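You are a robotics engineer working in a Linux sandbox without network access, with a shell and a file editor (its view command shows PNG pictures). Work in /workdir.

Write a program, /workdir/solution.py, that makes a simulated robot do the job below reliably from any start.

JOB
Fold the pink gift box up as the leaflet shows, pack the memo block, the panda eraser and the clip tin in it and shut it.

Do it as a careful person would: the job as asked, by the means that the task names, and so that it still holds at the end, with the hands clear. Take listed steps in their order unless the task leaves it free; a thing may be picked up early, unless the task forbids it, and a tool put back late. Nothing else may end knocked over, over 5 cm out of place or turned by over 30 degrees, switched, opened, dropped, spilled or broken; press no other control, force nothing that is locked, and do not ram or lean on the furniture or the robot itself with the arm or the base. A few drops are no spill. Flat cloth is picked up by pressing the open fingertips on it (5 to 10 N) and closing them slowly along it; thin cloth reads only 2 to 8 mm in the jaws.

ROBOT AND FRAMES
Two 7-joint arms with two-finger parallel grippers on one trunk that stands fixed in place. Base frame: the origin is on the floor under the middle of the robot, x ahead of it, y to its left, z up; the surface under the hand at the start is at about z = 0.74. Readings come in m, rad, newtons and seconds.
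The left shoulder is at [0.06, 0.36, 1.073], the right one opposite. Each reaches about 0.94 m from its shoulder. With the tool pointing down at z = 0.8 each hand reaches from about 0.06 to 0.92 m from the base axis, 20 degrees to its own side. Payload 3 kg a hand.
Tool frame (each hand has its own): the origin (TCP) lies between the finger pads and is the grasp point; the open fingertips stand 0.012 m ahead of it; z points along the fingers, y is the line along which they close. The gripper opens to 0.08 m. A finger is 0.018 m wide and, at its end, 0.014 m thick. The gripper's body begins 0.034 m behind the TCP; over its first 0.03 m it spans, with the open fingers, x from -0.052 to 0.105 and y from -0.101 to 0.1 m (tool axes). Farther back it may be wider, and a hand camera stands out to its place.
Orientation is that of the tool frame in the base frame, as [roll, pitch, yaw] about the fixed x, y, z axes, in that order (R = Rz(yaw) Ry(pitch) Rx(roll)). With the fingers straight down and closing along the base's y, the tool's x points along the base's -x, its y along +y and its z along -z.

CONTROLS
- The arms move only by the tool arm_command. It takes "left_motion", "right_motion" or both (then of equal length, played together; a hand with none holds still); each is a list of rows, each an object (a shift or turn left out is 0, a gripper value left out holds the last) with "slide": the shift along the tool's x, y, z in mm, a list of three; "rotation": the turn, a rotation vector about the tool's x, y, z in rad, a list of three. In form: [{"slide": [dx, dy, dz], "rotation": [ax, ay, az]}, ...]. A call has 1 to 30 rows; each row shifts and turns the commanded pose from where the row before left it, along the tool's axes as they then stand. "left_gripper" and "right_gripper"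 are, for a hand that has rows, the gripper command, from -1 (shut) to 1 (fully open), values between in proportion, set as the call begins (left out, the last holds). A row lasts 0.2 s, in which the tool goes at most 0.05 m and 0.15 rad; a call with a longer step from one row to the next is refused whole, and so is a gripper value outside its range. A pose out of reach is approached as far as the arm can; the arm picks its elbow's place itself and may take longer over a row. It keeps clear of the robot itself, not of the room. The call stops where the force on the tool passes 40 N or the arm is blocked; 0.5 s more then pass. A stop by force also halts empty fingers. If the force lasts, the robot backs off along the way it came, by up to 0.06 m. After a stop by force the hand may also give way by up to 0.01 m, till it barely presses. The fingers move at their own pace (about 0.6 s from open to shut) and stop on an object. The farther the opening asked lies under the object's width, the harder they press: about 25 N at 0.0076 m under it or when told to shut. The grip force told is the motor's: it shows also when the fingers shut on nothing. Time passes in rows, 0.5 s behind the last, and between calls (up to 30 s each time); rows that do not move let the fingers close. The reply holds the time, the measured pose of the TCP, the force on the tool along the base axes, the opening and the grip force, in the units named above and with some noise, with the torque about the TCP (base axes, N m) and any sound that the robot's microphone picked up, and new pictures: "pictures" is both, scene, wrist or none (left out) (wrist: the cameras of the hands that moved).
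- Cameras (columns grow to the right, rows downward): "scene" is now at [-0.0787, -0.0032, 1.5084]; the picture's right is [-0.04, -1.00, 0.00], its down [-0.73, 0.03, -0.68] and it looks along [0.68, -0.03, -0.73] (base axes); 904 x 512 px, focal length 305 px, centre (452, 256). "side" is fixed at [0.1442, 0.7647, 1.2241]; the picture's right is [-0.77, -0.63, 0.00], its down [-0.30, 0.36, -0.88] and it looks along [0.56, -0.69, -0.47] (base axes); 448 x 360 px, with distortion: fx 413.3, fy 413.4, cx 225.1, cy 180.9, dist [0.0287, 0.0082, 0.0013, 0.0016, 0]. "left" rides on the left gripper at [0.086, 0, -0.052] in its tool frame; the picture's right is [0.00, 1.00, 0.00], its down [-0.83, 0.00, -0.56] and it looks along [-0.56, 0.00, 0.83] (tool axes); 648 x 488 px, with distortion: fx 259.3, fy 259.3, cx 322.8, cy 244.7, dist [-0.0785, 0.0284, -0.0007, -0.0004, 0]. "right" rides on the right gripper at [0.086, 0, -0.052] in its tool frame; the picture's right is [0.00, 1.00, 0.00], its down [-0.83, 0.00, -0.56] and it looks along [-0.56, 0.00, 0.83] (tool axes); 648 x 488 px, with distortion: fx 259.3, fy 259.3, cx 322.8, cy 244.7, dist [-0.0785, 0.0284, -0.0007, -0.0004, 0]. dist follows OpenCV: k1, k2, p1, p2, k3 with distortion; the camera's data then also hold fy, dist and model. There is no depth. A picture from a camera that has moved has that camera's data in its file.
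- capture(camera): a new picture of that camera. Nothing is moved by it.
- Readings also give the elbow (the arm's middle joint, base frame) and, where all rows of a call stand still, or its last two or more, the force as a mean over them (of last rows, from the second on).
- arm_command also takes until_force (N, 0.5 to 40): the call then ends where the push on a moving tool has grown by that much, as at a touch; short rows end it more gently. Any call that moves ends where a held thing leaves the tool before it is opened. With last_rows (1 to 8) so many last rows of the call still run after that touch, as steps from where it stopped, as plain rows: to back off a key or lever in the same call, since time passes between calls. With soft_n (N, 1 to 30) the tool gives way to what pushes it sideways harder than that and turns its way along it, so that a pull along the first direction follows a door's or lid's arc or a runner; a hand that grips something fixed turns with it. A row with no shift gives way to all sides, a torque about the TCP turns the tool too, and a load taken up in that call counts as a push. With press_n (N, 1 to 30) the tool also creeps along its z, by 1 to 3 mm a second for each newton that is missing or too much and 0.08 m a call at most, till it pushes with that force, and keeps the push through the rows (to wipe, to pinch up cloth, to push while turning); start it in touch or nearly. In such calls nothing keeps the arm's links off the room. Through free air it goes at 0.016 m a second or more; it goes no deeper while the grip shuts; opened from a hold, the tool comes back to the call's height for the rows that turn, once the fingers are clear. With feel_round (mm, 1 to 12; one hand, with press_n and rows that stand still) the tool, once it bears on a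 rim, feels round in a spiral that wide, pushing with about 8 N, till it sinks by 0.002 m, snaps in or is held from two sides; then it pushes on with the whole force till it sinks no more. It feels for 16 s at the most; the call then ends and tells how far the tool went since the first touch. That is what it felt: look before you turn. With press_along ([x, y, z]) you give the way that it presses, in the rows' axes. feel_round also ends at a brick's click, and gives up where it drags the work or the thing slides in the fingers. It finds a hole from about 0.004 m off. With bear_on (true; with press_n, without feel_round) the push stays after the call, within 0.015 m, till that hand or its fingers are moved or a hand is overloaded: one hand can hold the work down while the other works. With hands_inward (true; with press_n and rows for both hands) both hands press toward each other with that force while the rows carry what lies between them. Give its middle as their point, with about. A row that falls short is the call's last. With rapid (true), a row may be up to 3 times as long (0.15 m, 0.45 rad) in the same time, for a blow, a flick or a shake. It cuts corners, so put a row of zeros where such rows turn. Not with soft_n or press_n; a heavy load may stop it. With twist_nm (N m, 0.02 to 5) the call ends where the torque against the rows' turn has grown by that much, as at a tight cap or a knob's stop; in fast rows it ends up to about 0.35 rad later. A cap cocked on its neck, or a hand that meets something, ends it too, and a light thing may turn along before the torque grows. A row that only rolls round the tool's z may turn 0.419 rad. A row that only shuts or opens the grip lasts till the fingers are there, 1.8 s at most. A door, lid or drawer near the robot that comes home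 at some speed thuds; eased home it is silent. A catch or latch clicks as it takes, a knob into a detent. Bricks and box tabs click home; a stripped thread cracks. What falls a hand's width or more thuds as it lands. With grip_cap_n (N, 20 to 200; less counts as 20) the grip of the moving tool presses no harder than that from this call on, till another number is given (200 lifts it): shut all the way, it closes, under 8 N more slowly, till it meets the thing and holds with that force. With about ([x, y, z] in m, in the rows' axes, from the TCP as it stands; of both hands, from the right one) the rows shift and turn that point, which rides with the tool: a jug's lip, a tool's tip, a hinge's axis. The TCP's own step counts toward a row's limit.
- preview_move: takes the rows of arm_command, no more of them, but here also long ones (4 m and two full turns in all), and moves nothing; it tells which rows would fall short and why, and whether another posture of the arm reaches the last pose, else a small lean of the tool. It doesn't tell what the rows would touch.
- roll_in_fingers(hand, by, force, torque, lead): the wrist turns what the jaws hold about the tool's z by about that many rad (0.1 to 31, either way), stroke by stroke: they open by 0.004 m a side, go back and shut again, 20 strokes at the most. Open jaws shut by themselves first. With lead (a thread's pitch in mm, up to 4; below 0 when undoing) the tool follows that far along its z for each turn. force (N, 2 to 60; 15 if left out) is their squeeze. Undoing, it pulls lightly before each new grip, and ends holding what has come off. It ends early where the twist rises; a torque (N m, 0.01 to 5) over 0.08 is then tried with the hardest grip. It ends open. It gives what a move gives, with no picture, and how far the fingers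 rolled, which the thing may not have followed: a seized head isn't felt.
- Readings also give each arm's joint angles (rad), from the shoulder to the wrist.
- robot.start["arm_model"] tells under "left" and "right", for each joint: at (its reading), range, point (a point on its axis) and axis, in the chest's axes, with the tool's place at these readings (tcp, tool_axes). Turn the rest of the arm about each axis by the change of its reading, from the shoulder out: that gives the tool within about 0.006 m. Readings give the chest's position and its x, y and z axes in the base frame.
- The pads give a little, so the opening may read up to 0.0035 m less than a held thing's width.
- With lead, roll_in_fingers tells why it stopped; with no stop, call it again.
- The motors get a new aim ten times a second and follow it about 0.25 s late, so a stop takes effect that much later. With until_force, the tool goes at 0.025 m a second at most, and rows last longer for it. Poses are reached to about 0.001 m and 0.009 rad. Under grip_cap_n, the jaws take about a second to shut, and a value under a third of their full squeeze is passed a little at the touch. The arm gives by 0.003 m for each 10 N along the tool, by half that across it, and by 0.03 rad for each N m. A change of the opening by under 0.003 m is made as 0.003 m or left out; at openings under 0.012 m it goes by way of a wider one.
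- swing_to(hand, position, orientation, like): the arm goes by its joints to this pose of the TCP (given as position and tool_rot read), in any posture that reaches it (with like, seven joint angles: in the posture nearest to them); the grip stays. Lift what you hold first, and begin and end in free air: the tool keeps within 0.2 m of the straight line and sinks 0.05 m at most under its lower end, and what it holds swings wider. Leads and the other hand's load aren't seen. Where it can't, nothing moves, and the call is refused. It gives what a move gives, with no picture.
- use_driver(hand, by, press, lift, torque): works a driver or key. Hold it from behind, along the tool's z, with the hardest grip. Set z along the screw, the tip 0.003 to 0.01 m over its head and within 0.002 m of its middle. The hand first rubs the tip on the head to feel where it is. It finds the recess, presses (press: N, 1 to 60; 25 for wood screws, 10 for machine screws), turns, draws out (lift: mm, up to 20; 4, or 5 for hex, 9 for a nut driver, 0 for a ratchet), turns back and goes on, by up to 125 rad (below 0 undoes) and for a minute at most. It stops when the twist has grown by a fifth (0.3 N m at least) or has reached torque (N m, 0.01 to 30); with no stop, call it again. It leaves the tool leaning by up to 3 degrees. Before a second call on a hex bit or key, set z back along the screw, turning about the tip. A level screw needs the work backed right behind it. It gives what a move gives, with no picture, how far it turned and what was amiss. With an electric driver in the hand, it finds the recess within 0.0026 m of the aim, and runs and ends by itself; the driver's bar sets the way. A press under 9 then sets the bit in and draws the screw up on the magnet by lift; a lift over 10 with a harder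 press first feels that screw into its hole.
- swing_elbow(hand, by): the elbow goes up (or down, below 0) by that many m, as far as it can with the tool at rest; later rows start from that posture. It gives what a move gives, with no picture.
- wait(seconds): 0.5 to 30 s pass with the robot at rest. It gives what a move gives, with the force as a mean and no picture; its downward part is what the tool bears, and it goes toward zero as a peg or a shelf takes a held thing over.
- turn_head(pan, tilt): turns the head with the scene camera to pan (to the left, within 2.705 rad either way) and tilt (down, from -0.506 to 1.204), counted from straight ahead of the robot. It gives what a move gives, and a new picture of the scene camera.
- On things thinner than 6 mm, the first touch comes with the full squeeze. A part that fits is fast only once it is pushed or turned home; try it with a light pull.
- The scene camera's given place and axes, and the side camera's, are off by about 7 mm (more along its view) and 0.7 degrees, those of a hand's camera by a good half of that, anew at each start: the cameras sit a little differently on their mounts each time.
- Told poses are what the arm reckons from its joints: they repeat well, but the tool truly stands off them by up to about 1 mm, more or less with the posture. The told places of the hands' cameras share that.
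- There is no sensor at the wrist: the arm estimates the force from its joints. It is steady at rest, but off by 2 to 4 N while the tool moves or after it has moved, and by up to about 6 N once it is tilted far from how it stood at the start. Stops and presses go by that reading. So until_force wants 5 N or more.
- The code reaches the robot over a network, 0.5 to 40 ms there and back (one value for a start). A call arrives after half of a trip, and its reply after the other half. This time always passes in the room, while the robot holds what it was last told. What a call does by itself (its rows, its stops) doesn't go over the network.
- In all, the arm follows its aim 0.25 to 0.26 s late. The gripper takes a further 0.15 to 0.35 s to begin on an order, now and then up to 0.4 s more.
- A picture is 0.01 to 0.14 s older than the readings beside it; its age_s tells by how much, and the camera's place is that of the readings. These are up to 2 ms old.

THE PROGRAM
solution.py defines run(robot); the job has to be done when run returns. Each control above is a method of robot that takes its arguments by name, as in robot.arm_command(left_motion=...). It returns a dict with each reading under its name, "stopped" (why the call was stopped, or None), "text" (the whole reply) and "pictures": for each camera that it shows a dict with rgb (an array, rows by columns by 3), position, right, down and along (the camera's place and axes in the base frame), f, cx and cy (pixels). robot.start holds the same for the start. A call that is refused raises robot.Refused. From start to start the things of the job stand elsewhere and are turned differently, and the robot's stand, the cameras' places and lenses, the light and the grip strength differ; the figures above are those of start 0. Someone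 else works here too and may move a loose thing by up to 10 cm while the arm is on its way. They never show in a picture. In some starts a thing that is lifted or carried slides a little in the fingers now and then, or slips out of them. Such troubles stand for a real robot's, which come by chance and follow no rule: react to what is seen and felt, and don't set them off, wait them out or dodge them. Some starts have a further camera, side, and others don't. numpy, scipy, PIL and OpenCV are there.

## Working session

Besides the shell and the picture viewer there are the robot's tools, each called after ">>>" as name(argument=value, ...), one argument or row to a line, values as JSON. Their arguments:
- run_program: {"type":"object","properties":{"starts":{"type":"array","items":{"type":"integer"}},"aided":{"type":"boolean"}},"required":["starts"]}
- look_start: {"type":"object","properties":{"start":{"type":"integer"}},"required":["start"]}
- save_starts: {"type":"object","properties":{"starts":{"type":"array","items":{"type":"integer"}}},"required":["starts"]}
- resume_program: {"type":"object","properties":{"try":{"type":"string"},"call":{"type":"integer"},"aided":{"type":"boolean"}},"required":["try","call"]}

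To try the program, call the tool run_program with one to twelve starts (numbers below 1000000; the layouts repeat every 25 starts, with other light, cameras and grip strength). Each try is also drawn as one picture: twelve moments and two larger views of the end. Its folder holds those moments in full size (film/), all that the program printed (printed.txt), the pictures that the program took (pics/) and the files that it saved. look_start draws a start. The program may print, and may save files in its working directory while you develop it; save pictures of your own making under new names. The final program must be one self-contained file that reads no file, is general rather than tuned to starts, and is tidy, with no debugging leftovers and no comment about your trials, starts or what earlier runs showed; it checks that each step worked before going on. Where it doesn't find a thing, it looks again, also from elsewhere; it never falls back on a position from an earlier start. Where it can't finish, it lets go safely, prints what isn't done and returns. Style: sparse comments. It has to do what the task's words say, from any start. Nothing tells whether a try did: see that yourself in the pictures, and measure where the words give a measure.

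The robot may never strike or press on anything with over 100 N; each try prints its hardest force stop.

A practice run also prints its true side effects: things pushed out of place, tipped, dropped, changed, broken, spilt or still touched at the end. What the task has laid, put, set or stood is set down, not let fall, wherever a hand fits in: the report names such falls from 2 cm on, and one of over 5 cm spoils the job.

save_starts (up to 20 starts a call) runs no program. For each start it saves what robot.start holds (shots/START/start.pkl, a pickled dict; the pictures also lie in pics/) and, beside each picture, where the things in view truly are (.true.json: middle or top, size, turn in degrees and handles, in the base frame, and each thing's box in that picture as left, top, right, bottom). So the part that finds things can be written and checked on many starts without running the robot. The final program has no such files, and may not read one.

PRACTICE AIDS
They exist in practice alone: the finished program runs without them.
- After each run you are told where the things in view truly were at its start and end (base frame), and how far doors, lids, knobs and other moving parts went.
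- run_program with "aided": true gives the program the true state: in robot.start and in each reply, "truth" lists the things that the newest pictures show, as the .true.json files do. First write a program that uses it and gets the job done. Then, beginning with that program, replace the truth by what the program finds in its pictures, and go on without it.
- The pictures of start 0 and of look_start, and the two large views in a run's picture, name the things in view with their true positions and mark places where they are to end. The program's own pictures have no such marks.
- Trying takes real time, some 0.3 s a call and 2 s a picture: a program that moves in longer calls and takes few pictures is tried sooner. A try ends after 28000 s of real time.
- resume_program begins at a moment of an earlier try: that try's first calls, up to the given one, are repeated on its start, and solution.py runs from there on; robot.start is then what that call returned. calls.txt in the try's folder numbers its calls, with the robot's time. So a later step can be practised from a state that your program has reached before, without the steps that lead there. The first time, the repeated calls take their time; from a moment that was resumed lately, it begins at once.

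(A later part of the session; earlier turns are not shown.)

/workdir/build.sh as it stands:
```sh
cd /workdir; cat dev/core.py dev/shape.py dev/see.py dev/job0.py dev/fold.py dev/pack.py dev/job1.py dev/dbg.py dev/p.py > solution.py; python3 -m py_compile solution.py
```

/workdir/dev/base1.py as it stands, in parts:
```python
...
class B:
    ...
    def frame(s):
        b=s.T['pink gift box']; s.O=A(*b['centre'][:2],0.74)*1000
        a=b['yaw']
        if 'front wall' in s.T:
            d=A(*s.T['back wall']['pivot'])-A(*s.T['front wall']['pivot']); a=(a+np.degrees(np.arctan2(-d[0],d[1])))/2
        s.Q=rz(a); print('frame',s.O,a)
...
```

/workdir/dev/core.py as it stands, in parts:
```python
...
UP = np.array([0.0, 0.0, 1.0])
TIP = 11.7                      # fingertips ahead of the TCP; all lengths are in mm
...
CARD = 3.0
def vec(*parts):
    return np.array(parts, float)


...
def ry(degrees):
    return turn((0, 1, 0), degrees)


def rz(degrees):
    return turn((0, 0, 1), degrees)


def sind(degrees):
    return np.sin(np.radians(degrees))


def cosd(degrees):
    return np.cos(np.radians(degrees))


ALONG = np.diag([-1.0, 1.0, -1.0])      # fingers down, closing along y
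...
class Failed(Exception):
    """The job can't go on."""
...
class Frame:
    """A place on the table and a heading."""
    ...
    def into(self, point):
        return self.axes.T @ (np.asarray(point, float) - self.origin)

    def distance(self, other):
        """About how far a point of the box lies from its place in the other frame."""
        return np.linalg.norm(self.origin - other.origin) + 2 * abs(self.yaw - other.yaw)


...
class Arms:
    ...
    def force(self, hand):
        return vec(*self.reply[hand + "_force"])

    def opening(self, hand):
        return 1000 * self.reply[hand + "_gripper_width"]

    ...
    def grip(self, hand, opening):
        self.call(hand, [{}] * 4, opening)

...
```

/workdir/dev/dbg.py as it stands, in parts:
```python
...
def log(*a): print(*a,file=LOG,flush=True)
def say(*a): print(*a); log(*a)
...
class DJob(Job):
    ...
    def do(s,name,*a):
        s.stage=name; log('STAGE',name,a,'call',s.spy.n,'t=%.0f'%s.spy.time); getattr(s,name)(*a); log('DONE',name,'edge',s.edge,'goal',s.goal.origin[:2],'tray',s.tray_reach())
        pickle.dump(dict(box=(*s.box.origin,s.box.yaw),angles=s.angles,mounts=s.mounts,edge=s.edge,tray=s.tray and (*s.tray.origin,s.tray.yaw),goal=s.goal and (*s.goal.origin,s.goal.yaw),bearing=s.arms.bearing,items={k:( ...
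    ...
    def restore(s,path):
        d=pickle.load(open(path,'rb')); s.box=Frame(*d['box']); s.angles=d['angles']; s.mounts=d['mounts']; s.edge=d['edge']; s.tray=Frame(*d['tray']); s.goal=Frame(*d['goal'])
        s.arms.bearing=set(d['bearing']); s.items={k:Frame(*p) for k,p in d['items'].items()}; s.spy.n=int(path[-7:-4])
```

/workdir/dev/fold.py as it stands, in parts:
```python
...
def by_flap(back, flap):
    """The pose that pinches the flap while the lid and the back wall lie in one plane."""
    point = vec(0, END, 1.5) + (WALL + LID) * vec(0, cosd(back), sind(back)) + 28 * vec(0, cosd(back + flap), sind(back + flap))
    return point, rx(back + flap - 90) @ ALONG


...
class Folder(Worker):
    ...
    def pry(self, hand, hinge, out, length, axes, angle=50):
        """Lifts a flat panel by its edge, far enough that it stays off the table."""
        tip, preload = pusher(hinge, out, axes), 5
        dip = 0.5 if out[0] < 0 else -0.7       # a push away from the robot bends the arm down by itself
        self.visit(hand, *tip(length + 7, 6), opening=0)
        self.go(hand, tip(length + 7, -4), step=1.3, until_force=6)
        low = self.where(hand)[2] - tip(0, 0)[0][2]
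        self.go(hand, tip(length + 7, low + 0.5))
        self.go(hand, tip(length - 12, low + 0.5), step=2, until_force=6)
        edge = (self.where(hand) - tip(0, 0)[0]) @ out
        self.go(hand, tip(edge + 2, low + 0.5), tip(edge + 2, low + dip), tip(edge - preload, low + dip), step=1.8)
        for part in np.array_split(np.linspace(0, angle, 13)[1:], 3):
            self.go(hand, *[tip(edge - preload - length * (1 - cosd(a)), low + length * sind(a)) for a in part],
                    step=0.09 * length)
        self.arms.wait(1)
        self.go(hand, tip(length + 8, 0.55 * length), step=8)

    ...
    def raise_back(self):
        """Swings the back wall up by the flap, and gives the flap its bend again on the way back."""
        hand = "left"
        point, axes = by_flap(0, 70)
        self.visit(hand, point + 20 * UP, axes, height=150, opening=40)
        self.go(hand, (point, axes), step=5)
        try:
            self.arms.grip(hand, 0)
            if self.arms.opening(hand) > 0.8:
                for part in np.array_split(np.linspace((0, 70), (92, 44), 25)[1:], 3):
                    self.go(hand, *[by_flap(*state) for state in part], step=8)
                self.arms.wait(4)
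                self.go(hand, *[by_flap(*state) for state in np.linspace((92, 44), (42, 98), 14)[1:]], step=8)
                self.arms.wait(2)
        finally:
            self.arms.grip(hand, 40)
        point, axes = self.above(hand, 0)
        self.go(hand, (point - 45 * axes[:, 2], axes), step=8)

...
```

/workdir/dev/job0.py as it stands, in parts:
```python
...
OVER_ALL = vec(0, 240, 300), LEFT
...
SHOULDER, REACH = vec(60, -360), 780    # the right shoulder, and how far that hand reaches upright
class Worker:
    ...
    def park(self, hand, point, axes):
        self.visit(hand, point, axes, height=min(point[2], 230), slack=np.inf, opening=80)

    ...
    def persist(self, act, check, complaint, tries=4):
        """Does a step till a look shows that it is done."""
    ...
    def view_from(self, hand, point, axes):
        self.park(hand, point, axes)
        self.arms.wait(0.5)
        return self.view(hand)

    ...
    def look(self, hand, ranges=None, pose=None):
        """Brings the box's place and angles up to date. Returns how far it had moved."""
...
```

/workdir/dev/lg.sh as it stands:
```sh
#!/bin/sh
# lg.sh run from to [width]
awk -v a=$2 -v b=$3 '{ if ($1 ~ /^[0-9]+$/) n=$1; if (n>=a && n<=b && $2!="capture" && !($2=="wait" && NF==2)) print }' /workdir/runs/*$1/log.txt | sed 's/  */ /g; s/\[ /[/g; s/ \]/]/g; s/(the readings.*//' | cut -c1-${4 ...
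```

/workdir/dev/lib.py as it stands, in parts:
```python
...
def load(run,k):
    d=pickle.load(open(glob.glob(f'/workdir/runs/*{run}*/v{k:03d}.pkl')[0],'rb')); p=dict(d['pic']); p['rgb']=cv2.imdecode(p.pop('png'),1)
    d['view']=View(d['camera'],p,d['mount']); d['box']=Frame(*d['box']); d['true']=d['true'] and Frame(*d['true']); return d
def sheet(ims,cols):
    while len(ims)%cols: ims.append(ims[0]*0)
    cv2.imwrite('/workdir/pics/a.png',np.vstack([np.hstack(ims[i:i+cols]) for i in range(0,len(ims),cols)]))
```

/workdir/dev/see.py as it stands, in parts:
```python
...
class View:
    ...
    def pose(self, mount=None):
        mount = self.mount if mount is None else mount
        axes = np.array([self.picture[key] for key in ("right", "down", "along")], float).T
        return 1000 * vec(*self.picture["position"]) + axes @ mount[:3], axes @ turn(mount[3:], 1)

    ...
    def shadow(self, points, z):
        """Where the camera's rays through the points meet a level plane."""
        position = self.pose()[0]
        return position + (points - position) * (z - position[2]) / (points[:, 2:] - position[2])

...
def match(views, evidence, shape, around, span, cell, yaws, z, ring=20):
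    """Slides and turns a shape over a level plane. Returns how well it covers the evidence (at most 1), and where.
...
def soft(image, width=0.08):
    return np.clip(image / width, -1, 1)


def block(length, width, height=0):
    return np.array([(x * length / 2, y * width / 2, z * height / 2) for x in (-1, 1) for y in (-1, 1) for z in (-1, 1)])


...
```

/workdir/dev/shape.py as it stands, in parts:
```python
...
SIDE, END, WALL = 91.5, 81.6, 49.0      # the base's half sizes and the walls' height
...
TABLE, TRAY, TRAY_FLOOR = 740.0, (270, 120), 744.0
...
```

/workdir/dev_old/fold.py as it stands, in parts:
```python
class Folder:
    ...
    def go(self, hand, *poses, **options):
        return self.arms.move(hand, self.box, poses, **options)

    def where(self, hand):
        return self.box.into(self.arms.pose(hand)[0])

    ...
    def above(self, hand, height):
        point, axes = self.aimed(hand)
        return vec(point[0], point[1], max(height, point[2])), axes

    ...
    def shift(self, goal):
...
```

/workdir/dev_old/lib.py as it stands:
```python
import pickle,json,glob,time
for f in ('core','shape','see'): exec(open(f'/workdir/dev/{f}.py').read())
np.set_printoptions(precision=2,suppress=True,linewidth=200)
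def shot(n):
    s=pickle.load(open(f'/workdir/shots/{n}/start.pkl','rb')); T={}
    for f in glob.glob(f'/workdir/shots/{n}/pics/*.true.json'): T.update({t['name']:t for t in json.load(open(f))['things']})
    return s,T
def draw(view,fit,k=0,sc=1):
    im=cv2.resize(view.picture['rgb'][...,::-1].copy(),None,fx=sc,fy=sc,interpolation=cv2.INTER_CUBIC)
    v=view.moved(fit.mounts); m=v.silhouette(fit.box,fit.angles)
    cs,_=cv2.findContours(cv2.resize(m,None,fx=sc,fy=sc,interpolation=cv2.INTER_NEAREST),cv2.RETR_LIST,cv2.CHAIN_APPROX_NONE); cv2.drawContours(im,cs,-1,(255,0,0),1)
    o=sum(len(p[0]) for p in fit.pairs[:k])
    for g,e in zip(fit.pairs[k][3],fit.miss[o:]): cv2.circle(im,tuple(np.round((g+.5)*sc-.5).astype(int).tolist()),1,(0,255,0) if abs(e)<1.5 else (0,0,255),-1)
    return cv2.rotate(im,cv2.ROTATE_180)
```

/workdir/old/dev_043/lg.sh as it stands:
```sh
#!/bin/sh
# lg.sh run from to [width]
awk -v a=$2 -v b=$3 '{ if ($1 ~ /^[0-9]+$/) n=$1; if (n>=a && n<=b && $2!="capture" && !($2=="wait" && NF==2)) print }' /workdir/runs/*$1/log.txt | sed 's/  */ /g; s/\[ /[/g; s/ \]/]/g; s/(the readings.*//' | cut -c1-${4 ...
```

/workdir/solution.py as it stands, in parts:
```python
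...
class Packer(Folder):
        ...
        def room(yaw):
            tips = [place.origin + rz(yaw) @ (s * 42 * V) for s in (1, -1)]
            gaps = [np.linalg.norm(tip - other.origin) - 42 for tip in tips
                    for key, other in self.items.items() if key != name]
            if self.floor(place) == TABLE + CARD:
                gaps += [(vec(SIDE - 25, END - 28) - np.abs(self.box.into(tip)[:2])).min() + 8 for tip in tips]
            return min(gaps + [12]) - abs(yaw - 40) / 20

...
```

```bash
cd /workdir; dev/lg.sh 044_start7 384 450 190 | cut -c1-230 | sed 's/doubt [^]]*]//'
```

```text
384 l [-145. 253.9 14.3] F [-1 0 4] w0/31N |o26 [-1 -1 2] -0 
385 l [-140.4 254. 14.5] e[-13.9 0.5 0.3] F [-1 0 2] w0/31N |o26 [0 0 1] -0 llw=2 TOUCH
386 l [-138.4 253.7 13.7] e[-3. 0.2 -0.5] F [-9 1 5] w0/31N |o25 [0 0 1] -0 
387 l [-136.2 253.5 23.1] e[-2.4 0. -1.5] F [-7 2 1] w0/31N |o25 [0 -1 2] -0 llw=15 
388 l [-132.3 253.2 32.9] e[-3.1 -0.3 -1.7] F [-9 2 1] w0/31N |o25 [0 -1 2] -1 llw=29 
389 l [-124.1 253.5 42.4] e[-2.3 0. -0.4] F [-8 3 5] w0/31N |o25 [0 -1 2] -1 llw=45 
391 l [-145.7 253.4 33.5] F [0 2 4] w0/31N |o25 [0 -1 2] -1 llw=20 
392 l [-144.7 253.1 15.7] F [-1 0 3] w0/31N |o26 [0 -1 2] -1 
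393 l [-104.2 253. 42.8] F [-5 0 4] w0/31N |o25 [0 -1 2] -1 llw=80 
394 l [-70.3 252.3 28.4] F [-2 -2 7] w0/32N |o26 [0 -1 2] -1 llw=154 
396 l [-122.6 252.9 41.5] F [1 0 2] w0/30N |o27 [0 -1 2] -1 llw=90 
397 l [-0.1 279.9 200.3] F [-1 1 1] w80 |o25 [0 -1 2] -1 
FIT v6 left good 101 0.76 at [566.9 83.] -1.7  err [1.3 -0.2] 0.1 far wing=89(88.7) near wing=90(90.0) flap=52(54.2)
DONE fold_lid edge 358.0 goal [560. 80.] tray -113.60550122155234
STAGE fold_back () call 399 t=771
400 l [-0.4 240.7 299.4] F [-2 1 3] w80 |o26 [-1 0 2] -0 
401 r [-4. 163.9 25.3] e[-1.3 -2.1 8.3] F [1 0 4] w30 |o3 [-2 0 2] -0 
402 r [0.7 -85.5 73.2] F [0 -1 1] w60 |o4 [-2 0 2] -0 
403 r [0.5 -85.5 73.] F [1 -1 2] w60 |o4 [-2 0 2] -0 
404 r [0.6 -85.4 64.4] e[0.6 0.6 5.7] F [-2 -1 1] w60 |o3 [-1 0 2] -0 TOUCH
405 r [0.6 -85. 64.2] F [-6 -3 19] w60 |o3 [-1 0 1] -0 
406 l [-0.1 240.5 299.5] F [-1 0 3] w80 |o20 [-1 0 1] -0 
FIT v7 left good 186 0.76 at [565. 83.5] -1.8  err [-0.7 0.5] 0.0 
409 l [-1.4 294.1 47.3] F [-1 1 3] w40 |o19 [1 0 2] -0 
410 l [-0.5 294.3 27.1] F [-1 -1 3] w40 |o18 [1 0 2] -0 
411 l [-0.8 294.2 27.4] F [-1 -1 3] w2/40N |o18 [1 1 2] -0 lf=70 
412 l [-0.4 256.1 131.7] e[-0.4 1.7 -0.8] F [0 4 2] w2/40N |o19 [2 1 3] -0 1 lf=59 l=15 
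413 l [0.1 168.2 203.9] F [-1 2 4] w2/40N |o17 [2 1 2] -0 1 lf=49 l=17 
414 l [0.7 69.1 222.5] e[0.7 14.7 -0.3] ea2 F [0 1 2] w2/40N |o17 [2 1 2] -0 lf=41 left hand out of reach, approached as far as the arm can: row 15 (row 15: the arm would meet the other arm;
415 l [0.4 69.1 222.8] F [2 2 1] w40 |o18 [2 1 2] -0 1 lf=51 l=12 
RETREAT Stuck('a pose is out of reach') call 415
416 l [0.4 69.1 222.7] F [2 2 1] w40 |o18 [2 1 2] -0 1 
417 r [2.2 -86.1 80.7] e[-0.6 -0.6 16.5] F [0 0 0] w60 |o2 [2 -2 1] 1 bw=22 l=3 
418 r [2. -86.6 148.5] F [1 -2 -1] w60 |o5 [2 -2 1] 1 
419 l [1.1 69.6 223.5] F [0 1 5] w40 |o2 [2 -2 1] 1 
420 r [2.3 -86. 149.] F [1 -2 -1] w60 |o5 [2 -2 1] 1 
421 l [0.6 240.4 300.2] F [0 0 2] w80 |o2 [2 -2 1] 1 lf=54 
FIT v8 left good 144 0.72 at [565.9 80.8] -1.6  err [-0.7 -0.4] -0.5 back=19(22.5) lid=8(None)
424 l [0.1 241.1 300.3] F [0 1 3] w80 |o2 [1 0 1] 1 
425 r [-0.2 -85.6 73.] F [0 -1 2] w60 |o4 [1 0 1] 1 
426 r [-0.3 -85.7 72.9] F [0 -1 2] w60 |o4 [1 0 1] 1 
427 r [-0.3 -85.5 63.6] e[-0.3 0.5 4.9] F [-1 0 2] w60 |o4 [1 0 1] 1 TOUCH
428 r [-0.1 -85.4 63.5] F [-4 -2 16] w60 |o4 [1 0 1] 1 
429 l [-0.2 241.1 300.5] F [-1 2 3] w80 |o17 [1 0 1] 1 
FIT v9 left good 173 0.74 at [566.7 81.6] -1.4  err [-0.1 0.2] 0.1 
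432 l [2. 293.7 48.1] e[2. 0.5 0.3] F [0 0 3] w40 |o18 [0 0 1] 0 lf=53 l=1 
433 l [1.9 293.5 28.1] e[1.9 0.3 0.3] F [-2 0 4] w40 |o18 [0 0 1] 0 
434 l [1.8 293.6 28.5] e[1.8 0.4 0.7] F [0 0 4] w2/40N |o18 [-1 5 1] -1 lf=66 
435 l [0.6 255.3 132.7] F [0 0 2] w2/40N |o18 [-1 6 4] 0 2 lf=56 rfe=91 lfe=91 l=6 
436 l [-0.3 168.6 205.2] F [1 1 1] w2/40N |o19 [-1 7 6] 0 3 lf=46 fw=90 l=10 
437 l [-0.3 56.5 223.9] e[-0.3 2.1 1.1] F [2 1 2] w2/40N |o19 [-2 8 8] 0 5 lf=36 l=13 
439 l [0.9 215. 158.3] e[0.9 4.8 3.6] F [-2 9 11] w2/40N |o19 [-1 9 1] 0 lf=88 fw=90 rfe=90 lfe=90 l=18 
441 l [0.5 215.4 158.7] e[0.5 5.1 4.] F [-2 0 1] w40 |o18 [-1 8 1] 0 lf=58 l=7 
442 l [0. 176.7 184.7] F [0 0 1] w40 |o18 [-1 8 2] 0 l=8 
443 l [-0.4 241.3 300.6] F [-1 0 0] w80 |o17 [-1 8 1] 0 lf=54 bw=35 
FIT v10 left good 198 0.76 at [566. 91.2] -1.3  err [-0.2 1.] 0.0 back=35(34.9) lid=5(None)
DONE fold_back edge 358.0 goal [560. 80.] tray -113.60550122155234
all done t=868
```

```bash
cd /workdir; grep "ITEM\|STAGE pack" runs/042_start0/log.txt | sed 's/  */ /g' | cut -c1-100 | tail -14; python3 - <<'E'
exec(open('/workdir/dev/lib.py').read())
import re
ks=[int(m) for m in re.findall(r'ITEM v(\d+) panda',open('/workdir/runs/042_start0/log.txt').read())]
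ims=[cv2.rotate(load('042_start0',k)['view'].picture['rgb'][:330,60:590,::-1].copy(),cv2.ROTATE_180) for k in (ks[0],ks[-2],ks[-1])]
sheet(ims,3)
E
```

```text
ITEM v40 memo block [615.1 96.3] true [615. 96.] z752 tilt 0 dyaw 0
ITEM v40 panda eraser [703.1 195.3] true [ 587. -185.] z752 tilt 0 dyaw -35
ITEM v40 clip tin [544.1 98.8] true [545. 98.] z752 tilt 0 dyaw 20
STAGE pack ('panda eraser',) call 365 t=693
ITEM v41 memo block [614.1 97.3] true [615. 96.] z752 tilt 0 dyaw -1
ITEM v41 clip tin [543.6 99.8] true [545. 98.] z752 tilt 0 dyaw 26
ITEM v41 panda eraser None true [ 587. -185.] z752 tilt 0 None
ITEM v42 memo block [ 631. -289.] true [615. 96.] z752 tilt 0 dyaw 37
ITEM v42 clip tin None true [545. 98.] z752 tilt 0 None
ITEM v42 panda eraser [ 586. -183.5] true [ 587. -185.] z752 tilt 0 dyaw 0
ITEM v43 panda eraser [ 588. -184.] true [ 587. -185.] z752 tilt 0 dyaw 4
ITEM v44 memo block [615.5 96.9] true [615. 96.] z752 tilt 0 dyaw -1
ITEM v44 clip tin [544. 98.9] true [545. 98.] z752 tilt 0 dyaw 28
ITEM v44 panda eraser [577. 45.4] true [579. 45.] z751 tilt 0 dyaw 0
```

View /workdir/pics/a.png

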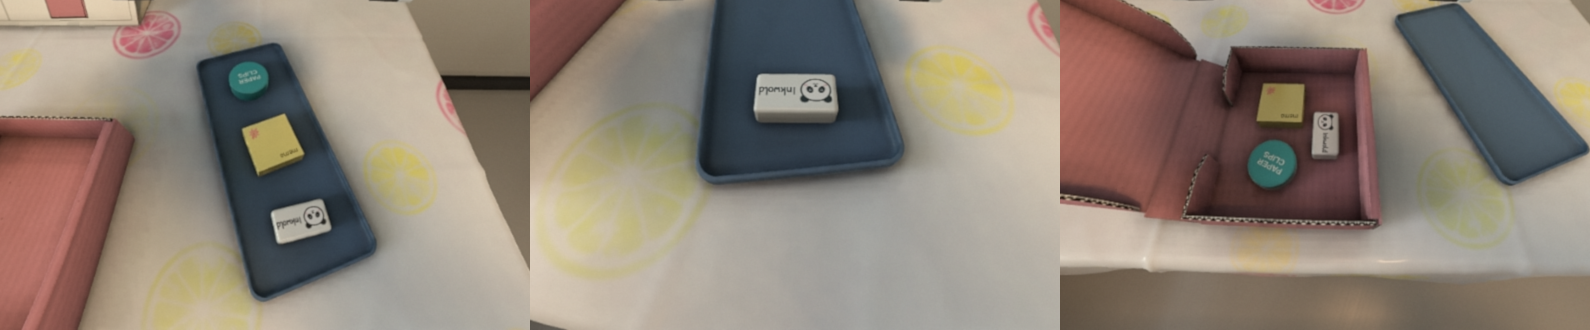

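```bash
cd /workdir; python3 - <<'E'
p='/workdir/dev/see.py'; s=open(p).read()
a=s.index('DISC = ')
s=s[:a]+'''def black_print(view):
    paper = cv2.morphologyEx(view.light, cv2.MORPH_CLOSE, np.ones((9, 9), np.uint8))
    grey = cv2.blur(np.hypot(view.warm, view.cool), (9, 9)) < 0.17
    return cv2.blur((paper - view.light) * grey * (paper > -0.5), (5, 5)) * 2 - 0.1


DISC = np.array([(24.5 * cosd(a), 24.5 * sind(a), z) for a in range(0, 360, 15) for z in (-9, 9)])
ITEMS = {   # corners about the middle, the turn that leaves it the same, its place in the box
    "memo block": (block(50, 50, 18), 90, (36, 16, 0)),
    "clip tin": (DISC, 1, (-36, 16, 0)),
    "panda eraser": (block(50, 28, 17), 180, (0, -35, 90)),
}
CUES = [    # the item, what marks it, the corners of the marked part, and the score that counts as found
    ("memo block", lambda view: np.minimum(-view.cool - 0.22, 0.25 - np.abs(view.warm)), block(50, 50, 18), 0.7),
    ("clip tin", lambda view: -view.warm - np.abs(view.cool) - 0.17, DISC, 0.45),
    ("panda eraser", lambda view: np.minimum(0.17 - np.hypot(view.warm, view.cool), (view.light + 0.55) / 2),
     block(50, 28, 17), 0.72),
    ("panda eraser", black_print, block(43, 15) + 8 * UP, 0.5),
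]


def search_item(view, name, around, span, floor):
    """The item's place, or None."""
    for _, mark, corners, enough in (cue for cue in CUES if cue[0] == name):
        image = cv2.morphologyEx(soft(mark(view)), cv2.MORPH_CLOSE, np.ones((5, 5), np.uint8))
        z, found = floor + 9, Frame(around[0], around[1], TABLE, 0)

        def shape(yaw):
            middle = vec(*found.origin[:2], z)
            return [view.shadow(middle + corners @ rz(yaw).T, z) - middle]

        for reach, cell, step in ((span, 2.5, 10), (10, 1, 5), (4, 0.5, 1)):
            yaws = np.arange(0, ITEMS[name][1], step) if step > 1 else found.yaw + np.arange(-4, 5)
            score, found = match([view], lambda _: image, shape, found.origin, reach, cell, yaws, z, ring=7)
        if score > enough:
            return found
'''
open(p,'w').write(s)
E
cat > dev/pack.py <<'E'


class Packer(Folder):
    CARRY = WALL + 36       # the TCP's height with an item in the hand

    def __init__(self, robot):
        super().__init__(robot)
        self.items, self.source = {}, None

    def floor(self, place):
        if (np.abs(self.box.into(place.origin)[:2]) < (SIDE, END)).all():
            return TABLE + CARD
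        return TRAY_FLOOR if (np.abs(self.tray.into(place.origin)[:2]) < vec(*TRAY) / 2).all() else TABLE

    def sight(self, view, name, around, span):
        place = search_item(view, name, around.origin, span, self.floor(around))
        if place and self.floor(place) != self.floor(around):
            place = search_item(view, name, place.origin, 10, self.floor(place)) or place
        if place:
            self.items[name] = place
        return place

    def bearing_of(self, place):
        """A place's direction from the right shoulder, and how far it lies beyond the upright hand's reach."""
        x, y = place.origin[:2] - SHOULDER
        return np.degrees(np.arctan2(y, x)), max(0, np.hypot(x, y) - REACH)

    def over(self, place, height):
        """The right hand's pose over a place, in the box's frame. It leans for far places."""
        direction, beyond = self.bearing_of(place)
        lean = min(22, beyond / 3.1 / max(0.5, cosd(place.yaw - direction)))
        axes = rz(place.yaw - self.box.yaw) @ ry(-lean) @ ALONG
        return self.box.into(place.origin + UP * height) - 7 * axes[:, 2] * (1, 1, 0), axes

    def survey(self, name):
        """Looks for an item where it was last, then over the tray, the box and the table around."""
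        middle = (self.box.origin + self.tray.origin) / 2
        spots = [self.items.get(name, self.tray).origin, self.tray.origin, self.box.origin, middle,
                 middle + 130 * U, self.tray.origin - 160 * V, middle - 130 * U, self.tray.origin + 130 * U]
        for spot in spots:
            around = Frame(*spot, 0)
            view = self.view_from("right", *self.over(Frame(*(spot - 30 * U), 0), 230))
            for other in ITEMS:
                if other in self.items and other != name:
                    self.sight(view, other, self.items[other], 60)
                elif other != name:
                    self.sight(view, other, around, 200)
            place = self.sight(view, name, around, 200)
            if place:
                return place
        raise Failed(f"the {name} isn't to be seen")

    def clearance(self, name, place, spread):
        """The least room that the other items leave for fingers so far to either side of a place."""
        tips = [place.out(s * spread * V) for s in (1, -1)]
        return min((np.linalg.norm((tip - other.origin)[:2]) - 42 for tip in tips
                    for key, other in self.items.items() if key != name), default=50)

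    def grasp_on(self, name, place):
        """The grasp, as a frame whose y the jaws close along, that leaves the fingers most room."""
        direction, beyond = self.bearing_of(place)

        def merit(grasp):
            gaps = [self.clearance(name, grasp, 42), 12]
            if self.floor(place) == TABLE + CARD:
                gaps += [(vec(SIDE - 17, END - 20) - np.abs(self.box.into(grasp.out(s * 42 * V))[:2])).min() for s in (1, -1)]
            return min(gaps) - abs(grasp.yaw - direction) * (1 + beyond) / 20

        yaws = place.yaw + 90 + max(ITEMS[name][1], 10) * np.arange(-36, 37)
        return max((Frame(*place.origin[:2], self.floor(place), yaw) for yaw in yaws if -50 <= yaw < 130), key=merit)

    def spot_for(self, name):
        """The item's place in the box, or the nearest one that is free."""
        u, v, yaw = ITEMS[name][2]
        own = self.box.out(vec(u, v, CARD))
        spots = [Frame(*self.box.out(vec(u, v, CARD)), self.box.yaw + yaw)
                 for u in (u, -42, -20, 0, 20, 42) for v in (v, -20, 0, 52 if yaw else 32)]
        return max(spots, key=lambda spot: min(self.clearance(name, spot, 36), self.clearance(name, spot, 0) - 16, 0)
                   - np.linalg.norm(spot.origin - own) / 50)

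    def holding(self):
        return 44 < self.arms.opening("right") < 54

    def pick(self, name):
        """Returns whether the item hangs in the right hand."""
        hand, place = "right", self.survey(name)
        for _ in range(3):
            seen = self.sight(self.view_from(hand, *self.over(self.grasp_on(name, place), 100)), name, place, 60)
            if seen is None:
                return False
            place, steady = seen, np.linalg.norm(seen.origin - place.origin) < 12
            if steady:
                break
        self.source = grasp = self.grasp_on(name, place)
        self.go(hand, self.over(grasp, 85), self.over(grasp, TIP + 58), opening=70)
        if self.go(hand, self.over(grasp, TIP + 7), step=5, until_force=7):
            self.arms.grip(hand, 0)
            if self.holding():
                self.go(hand, self.above(hand, self.CARRY), step=15, carrying=True)
                return self.holding()
        self.arms.grip(hand, 70)
        self.go(hand, self.above(hand, self.CARRY))
        return False

    def set_down(self, spot):
        """Lowers the load, and lets go only where it has come down to the floor. Returns whether the hand is free."""
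        hand = "right"
        self.go(hand, self.above(hand, self.CARRY), self.over(spot, TABLE + self.CARRY - spot.origin[2]), step=20, carrying=True)
        if self.holding() and self.go(hand, self.over(spot, TIP + 27), step=5, until_force=6, carrying=True):
            self.go(hand, self.over(spot, TIP + 2), step=2, until_force=5, carrying=True)
        free = not self.holding() or self.where(hand)[2] < TIP + 25
        if free:
            self.arms.grip(hand, 62)
        self.go(hand, self.above(hand, self.CARRY), step=20, carrying=True)
        return free

    def packed(self, name):
        corners = np.array([self.box.into(self.items[name].out(corner)) for corner in ITEMS[name][0]])
        return (np.abs(corners[:, 0]) < 80).all() and (np.abs(corners[:, 1] - 6) < 68).all()

    def pack(self, name):
        def act(attempt):
            if not self.holding() and self.box.distance(self.goal) > 30:
                self.shift()
                self.park("left", *OVER_ALL)
            if self.holding() or self.pick(name):
                self.look("left", pose=OVER_ALL)
                spot = self.spot_for(name)
                if self.box.distance(self.goal) < 40 and self.set_down(spot):
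                    self.items[name] = spot
                else:
                    self.set_down(self.source)

        def is_in():
            if self.holding():
                return False
            self.survey(name)
            return self.packed(name)

        self.persist(act, is_in, f"the {name} isn't in the box", tries=7)
E
python3 - <<'E'
p='/workdir/dev/fold.py'; s=open(p).read()
s=s.replace('''dip = 0.5 if out[0] < 0 else -0.7 ''','''dip = 0.1 if out[0] < 0 else -0.7 ''')
s=s.replace('''        self.go(hand, tip(length + 7, low + 0.5))
''','''        self.go(hand, tip(length + 7, low + 0.5))
        idle = self.arms.force(hand)
''')
s=s.replace('''step=1.8)
        for part''','''step=1.8)
        preload += np.clip((10 - (self.arms.force(hand) - idle) @ self.box.axes @ out) / 2, 0, 2)
        self.go(hand, tip(edge - preload, low + dip + 0.4))
        for part''')
s=s.replace('np.linspace((0, 70), (92, 44), 25)[1:], 3):\n                    self.go(hand, *[by_flap(*state) for state in part], step=8)','np.linspace((0, 70), (94, 30), 25)[1:], 3):\n                    self.go(hand, *[by_flap(*state) for state in part], step=8, slack=25)')
s=s.replace('np.linspace((92, 44), (42, 98), 14)[1:]], step=8)','np.linspace((94, 30), (42, 98), 14)[1:]], step=8, slack=25)')
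open(p,'w').write(s)
E
cat > dev/t10.py <<'E'
exec(open('/workdir/dev/lib.py').read())
import re
def scores(view,around,span,floor=744):
    out=[]
    for name,mark,corners,enough in CUES:
        image = cv2.morphologyEx(soft(mark(view)), cv2.MORPH_CLOSE, np.ones((5, 5), np.uint8))
        z, found = floor + 9, Frame(around[0], around[1], TABLE, 0)
        def shape(yaw):
            middle = vec(*found.origin[:2], z)
            return [view.shadow(middle + corners @ rz(yaw).T, z) - middle]
        for reach, cell, step in ((span, 2.5, 10), (10, 1, 5), (4, 0.5, 1)):
            yaws = np.arange(0, ITEMS[name][1], step) if step > 1 else found.yaw + np.arange(-4, 5)
            score, found = match([view], lambda _: image, shape, found.origin, reach, cell, yaws, z, ring=7)
        out.append((name,score,found))
    return out
import sys
for run in sys.argv[1:]:
    ks=sorted({int(m) for m in re.findall(r'ITEM v(\d+)',open(glob.glob(f'/workdir/runs/{run}/log.txt')[0]).read())})
    for k in ks:
        d=load(run,k); v=d['view']; pos,ax=v.pose(); c=pos+ax[:,2]*(749-pos[2])/ax[2,2]; c=pos+(c-pos)*0.5
        o='%s v%d h%.0f'%(run,k,pos[2]-740)
        for name,sc,f in scores(v,c,200):
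            t=d['truth'].get(name); e=t and (f.origin[:2]-1000*vec(*t['centre'][:2])); P=ITEMS[name][1]
            o+=' | %.2f %s'%(sc,'x' if t is None or np.linalg.norm(e)>15 else '%.0f,%.0f %.0f°'%(*e,(f.yaw-t['yaw']+P/2)%P-P/2))
        print(o)
E
python3 dev/t10.py 042_start0 042_start12
```

```text
042_start0 v35 h278 | 0.92 -1,1 0° | 0.79 -1,1 0° | 0.94 -1,2 0° | 0.64 -2,-0 4°
042_start0 v36 h152 | 0.92 -1,0 0° | 0.54 -4,-1 0° | 0.89 -1,1 -1° | 0.54 -2,1 7°
042_start0 v37 h278 | 0.91 -1,0 0° | 0.47 x | 0.45 x | 0.36 x
042_start0 v38 h279 | 0.49 x | 0.84 -0,1 0° | 0.61 -2,2 -1° | 0.51 -2,0 7°
042_start0 v39 h153 | 0.17 x | 0.92 -1,1 0° | 0.37 x | 0.19 x
042_start0 v40 h278 | 0.91 -1,0 0° | 0.87 -2,0 0° | 0.53 x | 0.19 x
042_start0 v41 h278 | 0.94 -1,1 -1° | 0.85 -1,2 0° | 0.41 x | 0.61 x
042_start0 v42 h279 | 0.51 x | 0.10 x | 0.93 -1,2 0° | 0.64 -2,-0 3°
042_start0 v43 h153 | 0.45 x | 0.09 x | 0.73 0,0 -9° | 0.62 -3,-1 4°
042_start0 v44 h278 | 0.92 -0,0 0° | 0.89 -1,1 0° | 0.82 1,0 -1° | 0.62 -2,-2 2°
042_start12 v29 h280 | 0.93 2,-2 1° | 0.90 1,-1 0° | 0.82 3,-1 -2° | 0.65 4,-0 -5°
042_start12 v30 h155 | 0.94 1,-2 0° | 0.53 2,-4 0° | 0.88 1,-1 0° | 0.56 2,-2 7°
042_start12 v31 h280 | 0.93 2,0 0° | 0.81 3,-1 0° | 0.33 x | 0.35 x
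042_start12 v32 h280 | 0.51 x | 0.89 2,0 0° | 0.81 3,-0 -1° | 0.70 x
042_start12 v33 h155 | 0.11 x | 0.96 2,-0 0° | 0.71 4,0 -4° | 0.61 4,1 -7°
042_start12 v34 h281 | 0.91 2,0 0° | 0.87 2,0 0° | 0.42 x | 0.23 x
042_start12 v35 h281 | 0.36 x | 0.10 x | 0.86 2,-1 -1° | 0.64 3,0 -7°
042_start12 v36 h155 | 0.29 x | 0.08 x | 0.67 -0,1 5° | 0.63 2,-2 5°
042_start12 v37 h281 | 0.90 2,1 0° | 0.89 1,0 0° | 0.84 2,1 0° | 0.62 2,-1 2°
```

```bash
cd /workdir; python3 - <<'E'
exec(open('/workdir/dev/lib.py').read())
ims=[]
for run,k,c in (('042_start0',43,2),('042_start12',36,2),('042_start0',41,3),('042_start12',32,3)):
    v=load(run,k)['view']; im=cv2.morphologyEx(soft(CUES[c][1](v)), cv2.MORPH_CLOSE, np.ones((5, 5), np.uint8))
    g=v.picture['rgb'][...,::-1].copy(); g[im>0]=(0.5*g[im>0]+(0,0,127)).astype(np.uint8)
    ims.append(cv2.rotate(g[:330,60:590],cv2.ROTATE_180))
sheet(ims,2)
E
```

```text
(no output)
```

View /workdir/pics/a.png

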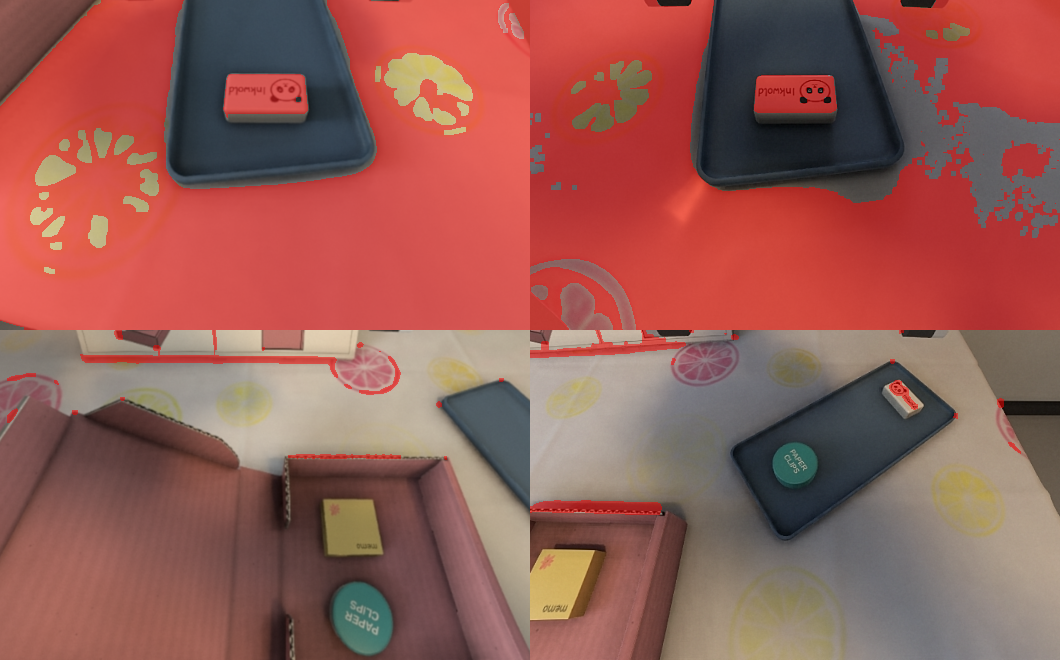

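```bash
cd /workdir; python3 - <<'E'
p='/workdir/dev/see.py'; s=open(p).read()
s=s.replace('''    grey = cv2.blur(np.hypot(view.warm, view.cool), (9, 9)) < 0.17
''','''    grey = cv2.erode(np.float32(np.hypot(cv2.blur(view.warm, (3, 3)), cv2.blur(view.cool, (3, 3))) < 0.25), np.ones((7, 7), np.uint8))
''')
s=s.replace("block(50, 28, 17), 0.72),","block(50, 28) + 8 * UP, 0.66),")
s=s.replace('''        image = cv2.morphologyEx(soft(mark(view)), cv2.MORPH_CLOSE, np.ones((5, 5), np.uint8))
''','''        image = cv2.morphologyEx(soft(mark(view)), cv2.MORPH_CLOSE, np.ones((gaps, gaps), np.uint8))
''').replace('''or None."""
    for _, mark''','''or None."""
    gaps = 9 if view.pose()[0][2] < TABLE + 200 else 5
    for _, mark''')
open(p,'w').write(s)
p='/workdir/dev/t10.py'; s=open(p).read()
s=s.replace("np.ones((5, 5), np.uint8))","np.ones((9,9) if view.pose()[0][2]<940 else (5,5), np.uint8))")
open(p,'w').write(s)
E
python3 dev/t10.py 042_start0 042_start12 | cut -d'|' -f1,4,5
cp dev/p.py dev/p_main.py; cat > dev/p.py <<'E'

def run(robot):
    j=DJob(robot); j.restore('/workdir/runs/042_start0/state365.pkl'); j.stage='x'; j.items.pop('panda eraser',None)
    name='panda eraser'
    for x,y,yaw in ((520,-110,20),(610,-290,70)):
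        say(j.pick(name)); spot=Frame(x,y,TABLE,yaw); say(j.set_down(spot)); j.items[name]=spot
        for h in (230,100): j.sight(j.view_from('right',*j.over(spot,h)),name,spot,100)
    j.do('pack',name)
E
sh build.sh
```

```text
042_start0 v35 h278 | 0.95 -2,2 -1° | 0.64 -2,-0 4°
042_start0 v36 h152 | 0.93 -1,1 -1° | 0.59 -2,0 7°
042_start0 v37 h278 | 0.44 x | 0.34 x
042_start0 v38 h279 | 0.66 -0,2 -1° | 0.51 -2,0 7°
042_start0 v39 h153 | 0.40 x | 0.19 x
042_start0 v40 h278 | 0.54 x | 0.19 x
042_start0 v41 h278 | 0.43 x | 0.65 x
042_start0 v42 h279 | 0.95 -1,2 0° | 0.64 -2,-0 3°
042_start0 v43 h153 | 0.92 -3,-0 0° | 0.63 -3,-1 4°
042_start0 v44 h278 | 0.91 -3,0 -1° | 0.62 -2,-2 2°
042_start12 v29 h280 | 0.82 0,-0 0° | 0.65 3,-1 -4°
042_start12 v30 h155 | 0.92 1,-1 1° | 0.61 2,-2 7°
042_start12 v31 h280 | 0.36 x | 0.28 x
042_start12 v32 h280 | 0.72 1,1 2° | 0.65 4,0 -3°
042_start12 v33 h155 | 0.65 1,0 0° | 0.58 2,2 -2°
042_start12 v34 h281 | 0.42 x | 0.23 x
042_start12 v35 h281 | 0.92 0,-1 0° | 0.64 2,0 -7°
042_start12 v36 h155 | 0.89 2,-2 0° | 0.64 2,-2 5°
042_start12 v37 h281 | 0.91 0,1 -1° | 0.62 2,-1 2°
```

>>> resume_program(
  try="042_start0",
  call=365,
  aided=true,
)

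```text
start 0: the program crashed; ended at 806 s after 100 calls; force stops 3, the hardest at 44 N; side effects: none; picture: runs/045_start0/film.png
truly, at the start (base frame, m): pink gift box middle [0.591, 0.111, 0.741], turned -13.0 degrees; memo block middle [0.663, -0.159, 0.753], turned 112.0 degrees; pink gift box inside top [0.591, 0.113, 0.743], turned -13.0 degrees; panda eraser middle [0.587, -0.185, 0.752], turned 103.0 degrees; clip tin middle [0.746, -0.131, 0.753], turned 109.0 degrees; pink gift box left side middle [0.478, 0.136, 0.741], turned to 0.0 degrees (shut 90.0, open 0.0); pink gift box left back ear middle [0.501, 0.239, 0.741], turned to 0.0 degrees (shut 90.0, open 0.0); blue present tray middle [0.67, -0.157, 0.746], turned 19.0 degrees; pink gift box back wall middle [0.614, 0.215, 0.741], turned to -0.0 degrees (shut 90.0, open 0.0); pink gift box left front ear middle [0.454, 0.031, 0.741], turned to -0.0 degrees (shut 90.0, open 0.0); pink gift box front wall middle [0.568, 0.007, 0.741], turned to -0.0 degrees (shut 90.0, open 0.0); pink gift box left lid wing middle [0.533, 0.339, 0.741], turned to 0.0 degrees (shut 90.0, open 0.0); pink gift box wall top middle [0.562, -0.02, 0.741], turned to -0.0 degrees (shut 90.0, open 0.0); pink gift box inner wall middle [0.556, -0.047, 0.741], turned to 0.0 degrees (shut 90.0, open 0.0); pink gift box lid middle [0.636, 0.313, 0.741], turned to 0.0 degrees (shut 90.0, open 0.0); pink gift box right side middle [0.704, 0.086, 0.741], turned to 0.0 degrees (shut 90.0, open 0.0)
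truly, at the end (base frame, m): pink gift box middle [0.58, 0.081, 0.741], turned 0.0 degrees; memo block middle [0.615, 0.096, 0.752], turned 90.0 degrees; pink gift box inside top [0.58, 0.083, 0.743], turned 0.0 degrees; panda eraser middle [0.523, -0.109, 0.748], turned 110.0 degrees; clip tin middle [0.545, 0.098, 0.752], turned 66.0 degrees; pink gift box lid flap middle [0.581, 0.316, 0.889], turned to 56.1 degrees (shut 90.0, open 0.0); pink gift box lid middle [0.581, 0.262, 0.818], turned to 10.9 degrees (shut 90.0, open 0.0); pink gift box right lid wing middle [0.668, 0.251, 0.834], turned to 88.9 degrees (shut 90.0, open 0.0); pink gift box left lid wing middle [0.493, 0.252, 0.834], turned to 88.8 degrees (shut 90.0, open 0.0); pink gift box wall top middle [0.579, 0.003, 0.791], turned to 80.8 degrees (shut 90.0, open 0.0); pink gift box left front ear middle [0.517, 0.003, 0.767], turned to 89.6 degrees (shut 90.0, open 0.0); pink gift box front wall middle [0.579, 0.0, 0.766], turned to 89.5 degrees (shut 90.0, open 0.0); pink gift box inner wall middle [0.579, 0.007, 0.767], turned to 98.3 degrees (shut 90.0, open 0.0); pink gift box left side middle [0.488, 0.082, 0.766], turned to 89.0 degrees (shut 90.0, open 0.0); pink gift box right front ear middle [0.642, 0.003, 0.767], turned to 89.6 degrees (shut 90.0, open 0.0); blue present tray middle [0.672, -0.159, 0.746], turned 20.0 degrees
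truly, parts that move: pink gift box left side turns from 90 (shut) to 0 (open) degrees: 0 at the start, -0.1 to 148.8 on the way, 89 at the end; pink gift box left back ear turns from 90 (shut) to 0 (open) degrees: 0 at the start, -29.8 to 157.8 on the way, 91.7 at the end; pink gift box back wall turns from 90 (shut) to 0 (open) degrees: -0 at the start, -6.9 to 31.2 on the way, 31.2 at the end; pink gift box left front ear turns from 90 (shut) to 0 (open) degrees: -0 at the start, -29.2 to 156.6 on the way, 89.6 at the end; pink gift box front wall turns from 90 (shut) to 0 (open) degrees: -0 at the start, -0.8 to 90.9 on the way, 89.5 at the end; pink gift box left lid wing turns from 90 (shut) to 0 (open) degrees: 0 at the start, 0 to 152.5 on the way, 88.8 at the end; pink gift box wall top turns from 90 (shut) to 0 (open) degrees: -0 at the start, -0.5 to 98.9 on the way, 80.8 at the end; pink gift box inner wall turns from 90 (shut) to 0 (open) degrees: 0 at the start, 0 to 109.7 on the way, 98.3 at the end
True
True
False
True
Traceback (most recent call last):
  File "solution.py", line 1331, in run
    j.do('pack',name)
    ~~~~^^^^^^^^^^^^^
  File "solution.py", line 1316, in do
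    s.stage=name; log('STAGE',name,a,'call',s.spy.n,'t=%.0f'%s.spy.time); getattr(s,name)(*a); log('DONE',name,'edge',s.edge,'goal',s.goal.origin[:2],'tray',s.tray_reach())
                                                                          ~~~~~~~~~~~~~~~^^^^
  File "solution.py", line 1079, in pack
    self.persist(act, is_in, f"the {name} isn't in the box", tries=7)
    ~~~~~~~~~~~~^^^^^^^^^^^^^^^^^^^^^^^^^^^^^^^^^^^^^^^^^^^^^^^^^^^^^
  File "solution.py", line 585, in persist
    raise Failed(complaint)
<run_path>.Failed: the panda eraser isn't in the box
```

```bash
cd /workdir; cp dev/p_main.py dev/p.py; dev/lg.sh 045_start0 366 420 130 | grep -v "memo block\|clip tin"; python3 dev/t10.py 045_start0 | cut -d'|' -f1,4,5 | head -8;  python3 - <<'E'
exec(open('/workdir/dev/lib.py').read())
ims=[]
for k in (3,4):
    v=load('045_start0',k)['view']; im=cv2.morphologyEx(soft(CUES[3][1](v)), cv2.MORPH_CLOSE, np.ones((5, 5), np.uint8))
    g=v.picture['rgb'][...,::-1].copy(); ims.append(cv2.rotate(g[60:300,170:480].copy(),cv2.ROTATE_180)); g[im>0]=(0.5*g[im>0]+(0,0,127)).astype(np.uint8)
    ims.append(cv2.rotate(g[60:300,170:480],cv2.ROTATE_180))
sheet(ims,4)
E
```

```text
366 r [65.7 -230.8 230.7] F [-1 0 0] w80 |o1 [2 0 1] 1 lf=56 l=11 rlw=89 llw=89 wt=81 rfe=90 fw=90 iw=98 lfe=90 rs=89 
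ITEM v1 panda eraser [585. -183.5] true [587. -185.] z752 tilt 0 dyaw -1
369 r [8.3 -264.9 104.4] F [0 -1 0] w80 |o1 [2 0 1] 1 
ITEM v2 panda eraser [584.5 -185.5] true [587. -185.] z752 tilt 0 dyaw -1
372 r [8.5 -266.6 74.3] F [1 -1 0] w70 |o1 [2 0 1] 1 
373 r [8.7 -266.9 24.] F [0 1 0] w70 |o1 [2 0 1] 1 
374 r [7.9 -267.2 24.] F [0 1 0] w48/26N |o1 [2 0 1] 1 
375 r [8.7 -267. 86.2] F [0 -1 -1] w48/25N |o1 [2 0 1] 1 
True
376 r [-56.9 -191.9 85.9] F [-1 0 0] w48/24N |o1 [2 0 1] 1 ls=89 
377 r [-56.9 -192.3 39.7] F [0 0 0] w48/26N |o1 [2 0 1] 1 
378 r [-57.2 -191.7 23.5] e[-1. -0.1 9.8] F [0 -1 0] w48/26N |o1 [2 0 1] 1 TOUCH
379 r [-57.2 -191.5 23.7] F [0 -1 -1] w62 |o1 [2 0 1] 1 
380 r [-57.4 -193. 84.2] F [0 0 -1] w62 |o1 [2 0 1] 1 
True
381 r [-54.9 -193.5 229.8] e[1.3 -2. -0.2] F [0 0 0] w80 |o1 [2 0 1] 1 
ITEM v3 panda eraser [525. -122.5] true [523. -109.] z748 tilt 0 dyaw 6
384 r [-56. -192.6 100.] F [-1 -1 1] w80 |o2 [2 0 1] 1 
ITEM v4 panda eraser None true [523. -109.] z748 tilt 0 None
387 r [-79.5 -206.4 229.9] e[1.5 -2.1 -0.1] F [0 1 0] w80 |o1 [2 0 1] 1 
388 r [-81.2 -203.7 229.8] F [1 1 0] w80 |o1 [2 0 1] 1 
ITEM v5 panda eraser [506.5 -120.] true [523. -109.] z748 tilt 0 dyaw 6
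391 r [-70.4 -201.4 100.2] F [-1 0 1] w80 |o2 [2 0 1] 1 
ITEM v6 panda eraser None true [523. -109.] z748 tilt 0 None
False
394 r [34.6 -370.2 84.1] F [0 0 0] w80 |o3 [2 0 1] 1 bw=31 
395 r [34.6 -370.3 84.6] F [0 -1 0] w62 |o2 [2 0 1] 1 
396 r [34.6 -370.3 84.6] F [0 -1 0] w62 |o2 [2 0 1] 1 
True
397 r [35.5 -369.8 229.4] F [0 0 0] w80 |o2 [2 0 1] 1 rbe=92 lbe=92 
ITEM v7 panda eraser None true [523. -109.] z748 tilt 0 None
400 r [35.4 -369.6 99.4] F [0 0 0] w80 |o2 [2 0 1] 1 
ITEM v8 panda eraser None true [523. -109.] z748 tilt 0 None
STAGE pack ('panda eraser',) call 402 t=740
403 r [5.5 -370.5 229.6] F [0 1 0] w80 |o2 [2 0 1] 1 
ITEM v9 panda eraser [522.5 -109.] true [523. -109.] z748 tilt 0 dyaw -2
406 r [-54.2 -189.9 99.6] F [0 -1 -1] w80 |o3 [2 0 1] 1 
ITEM v10 panda eraser None true [523. -109.] z748 tilt 0 None
409 r [-84. -190.9 230.] F [0 -1 0] w80 |o2 [2 0 1] 1 
ITEM v11 panda eraser [506.5 -120.] true [523. -109.] z748 tilt 0 dyaw 4
412 r [-99.3 -201.8 230.] F [-1 -1 0] w80 |o3 [2 0 1] 1 
ITEM v12 panda eraser [505.5 -120.5] true [523. -109.] z748 tilt 0 dyaw 6
415 r [-71.4 -201.4 99.9] F [0 0 1] w80 |o1 [2 0 1] 1 
ITEM v13 panda eraser None true [523. -109.] z748 tilt 0 None
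418 r [-101.1 -202.4 230.] F [-1 -1 -1] w80 |o0 [2 0 1] 1 
ITEM v14 panda eraser [505.5 -120.] true [523. -109.] z748 tilt 0 dyaw 6
045_start0 v1 h279 | 0.95 -2,2 0° | 0.64 -3,-0 3°
045_start0 v2 h153 | 0.91 -2,-0 0° | 0.63 -2,-1 4°
045_start0 v3 h279 | 0.45 x | 0.53 1,-14 -84°
045_start0 v4 h149 | 0.44 x | 0.46 -1,-14 -76°
045_start0 v5 h279 | 0.44 x | 0.55 -0,-13 -77°
045_start0 v6 h149 | 0.48 x | 0.43 8,-7 -73°
045_start0 v7 h278 | 0.45 2,-6 1° | 0.58 x
045_start0 v8 h148 | 0.42 x | 0.19 x
```

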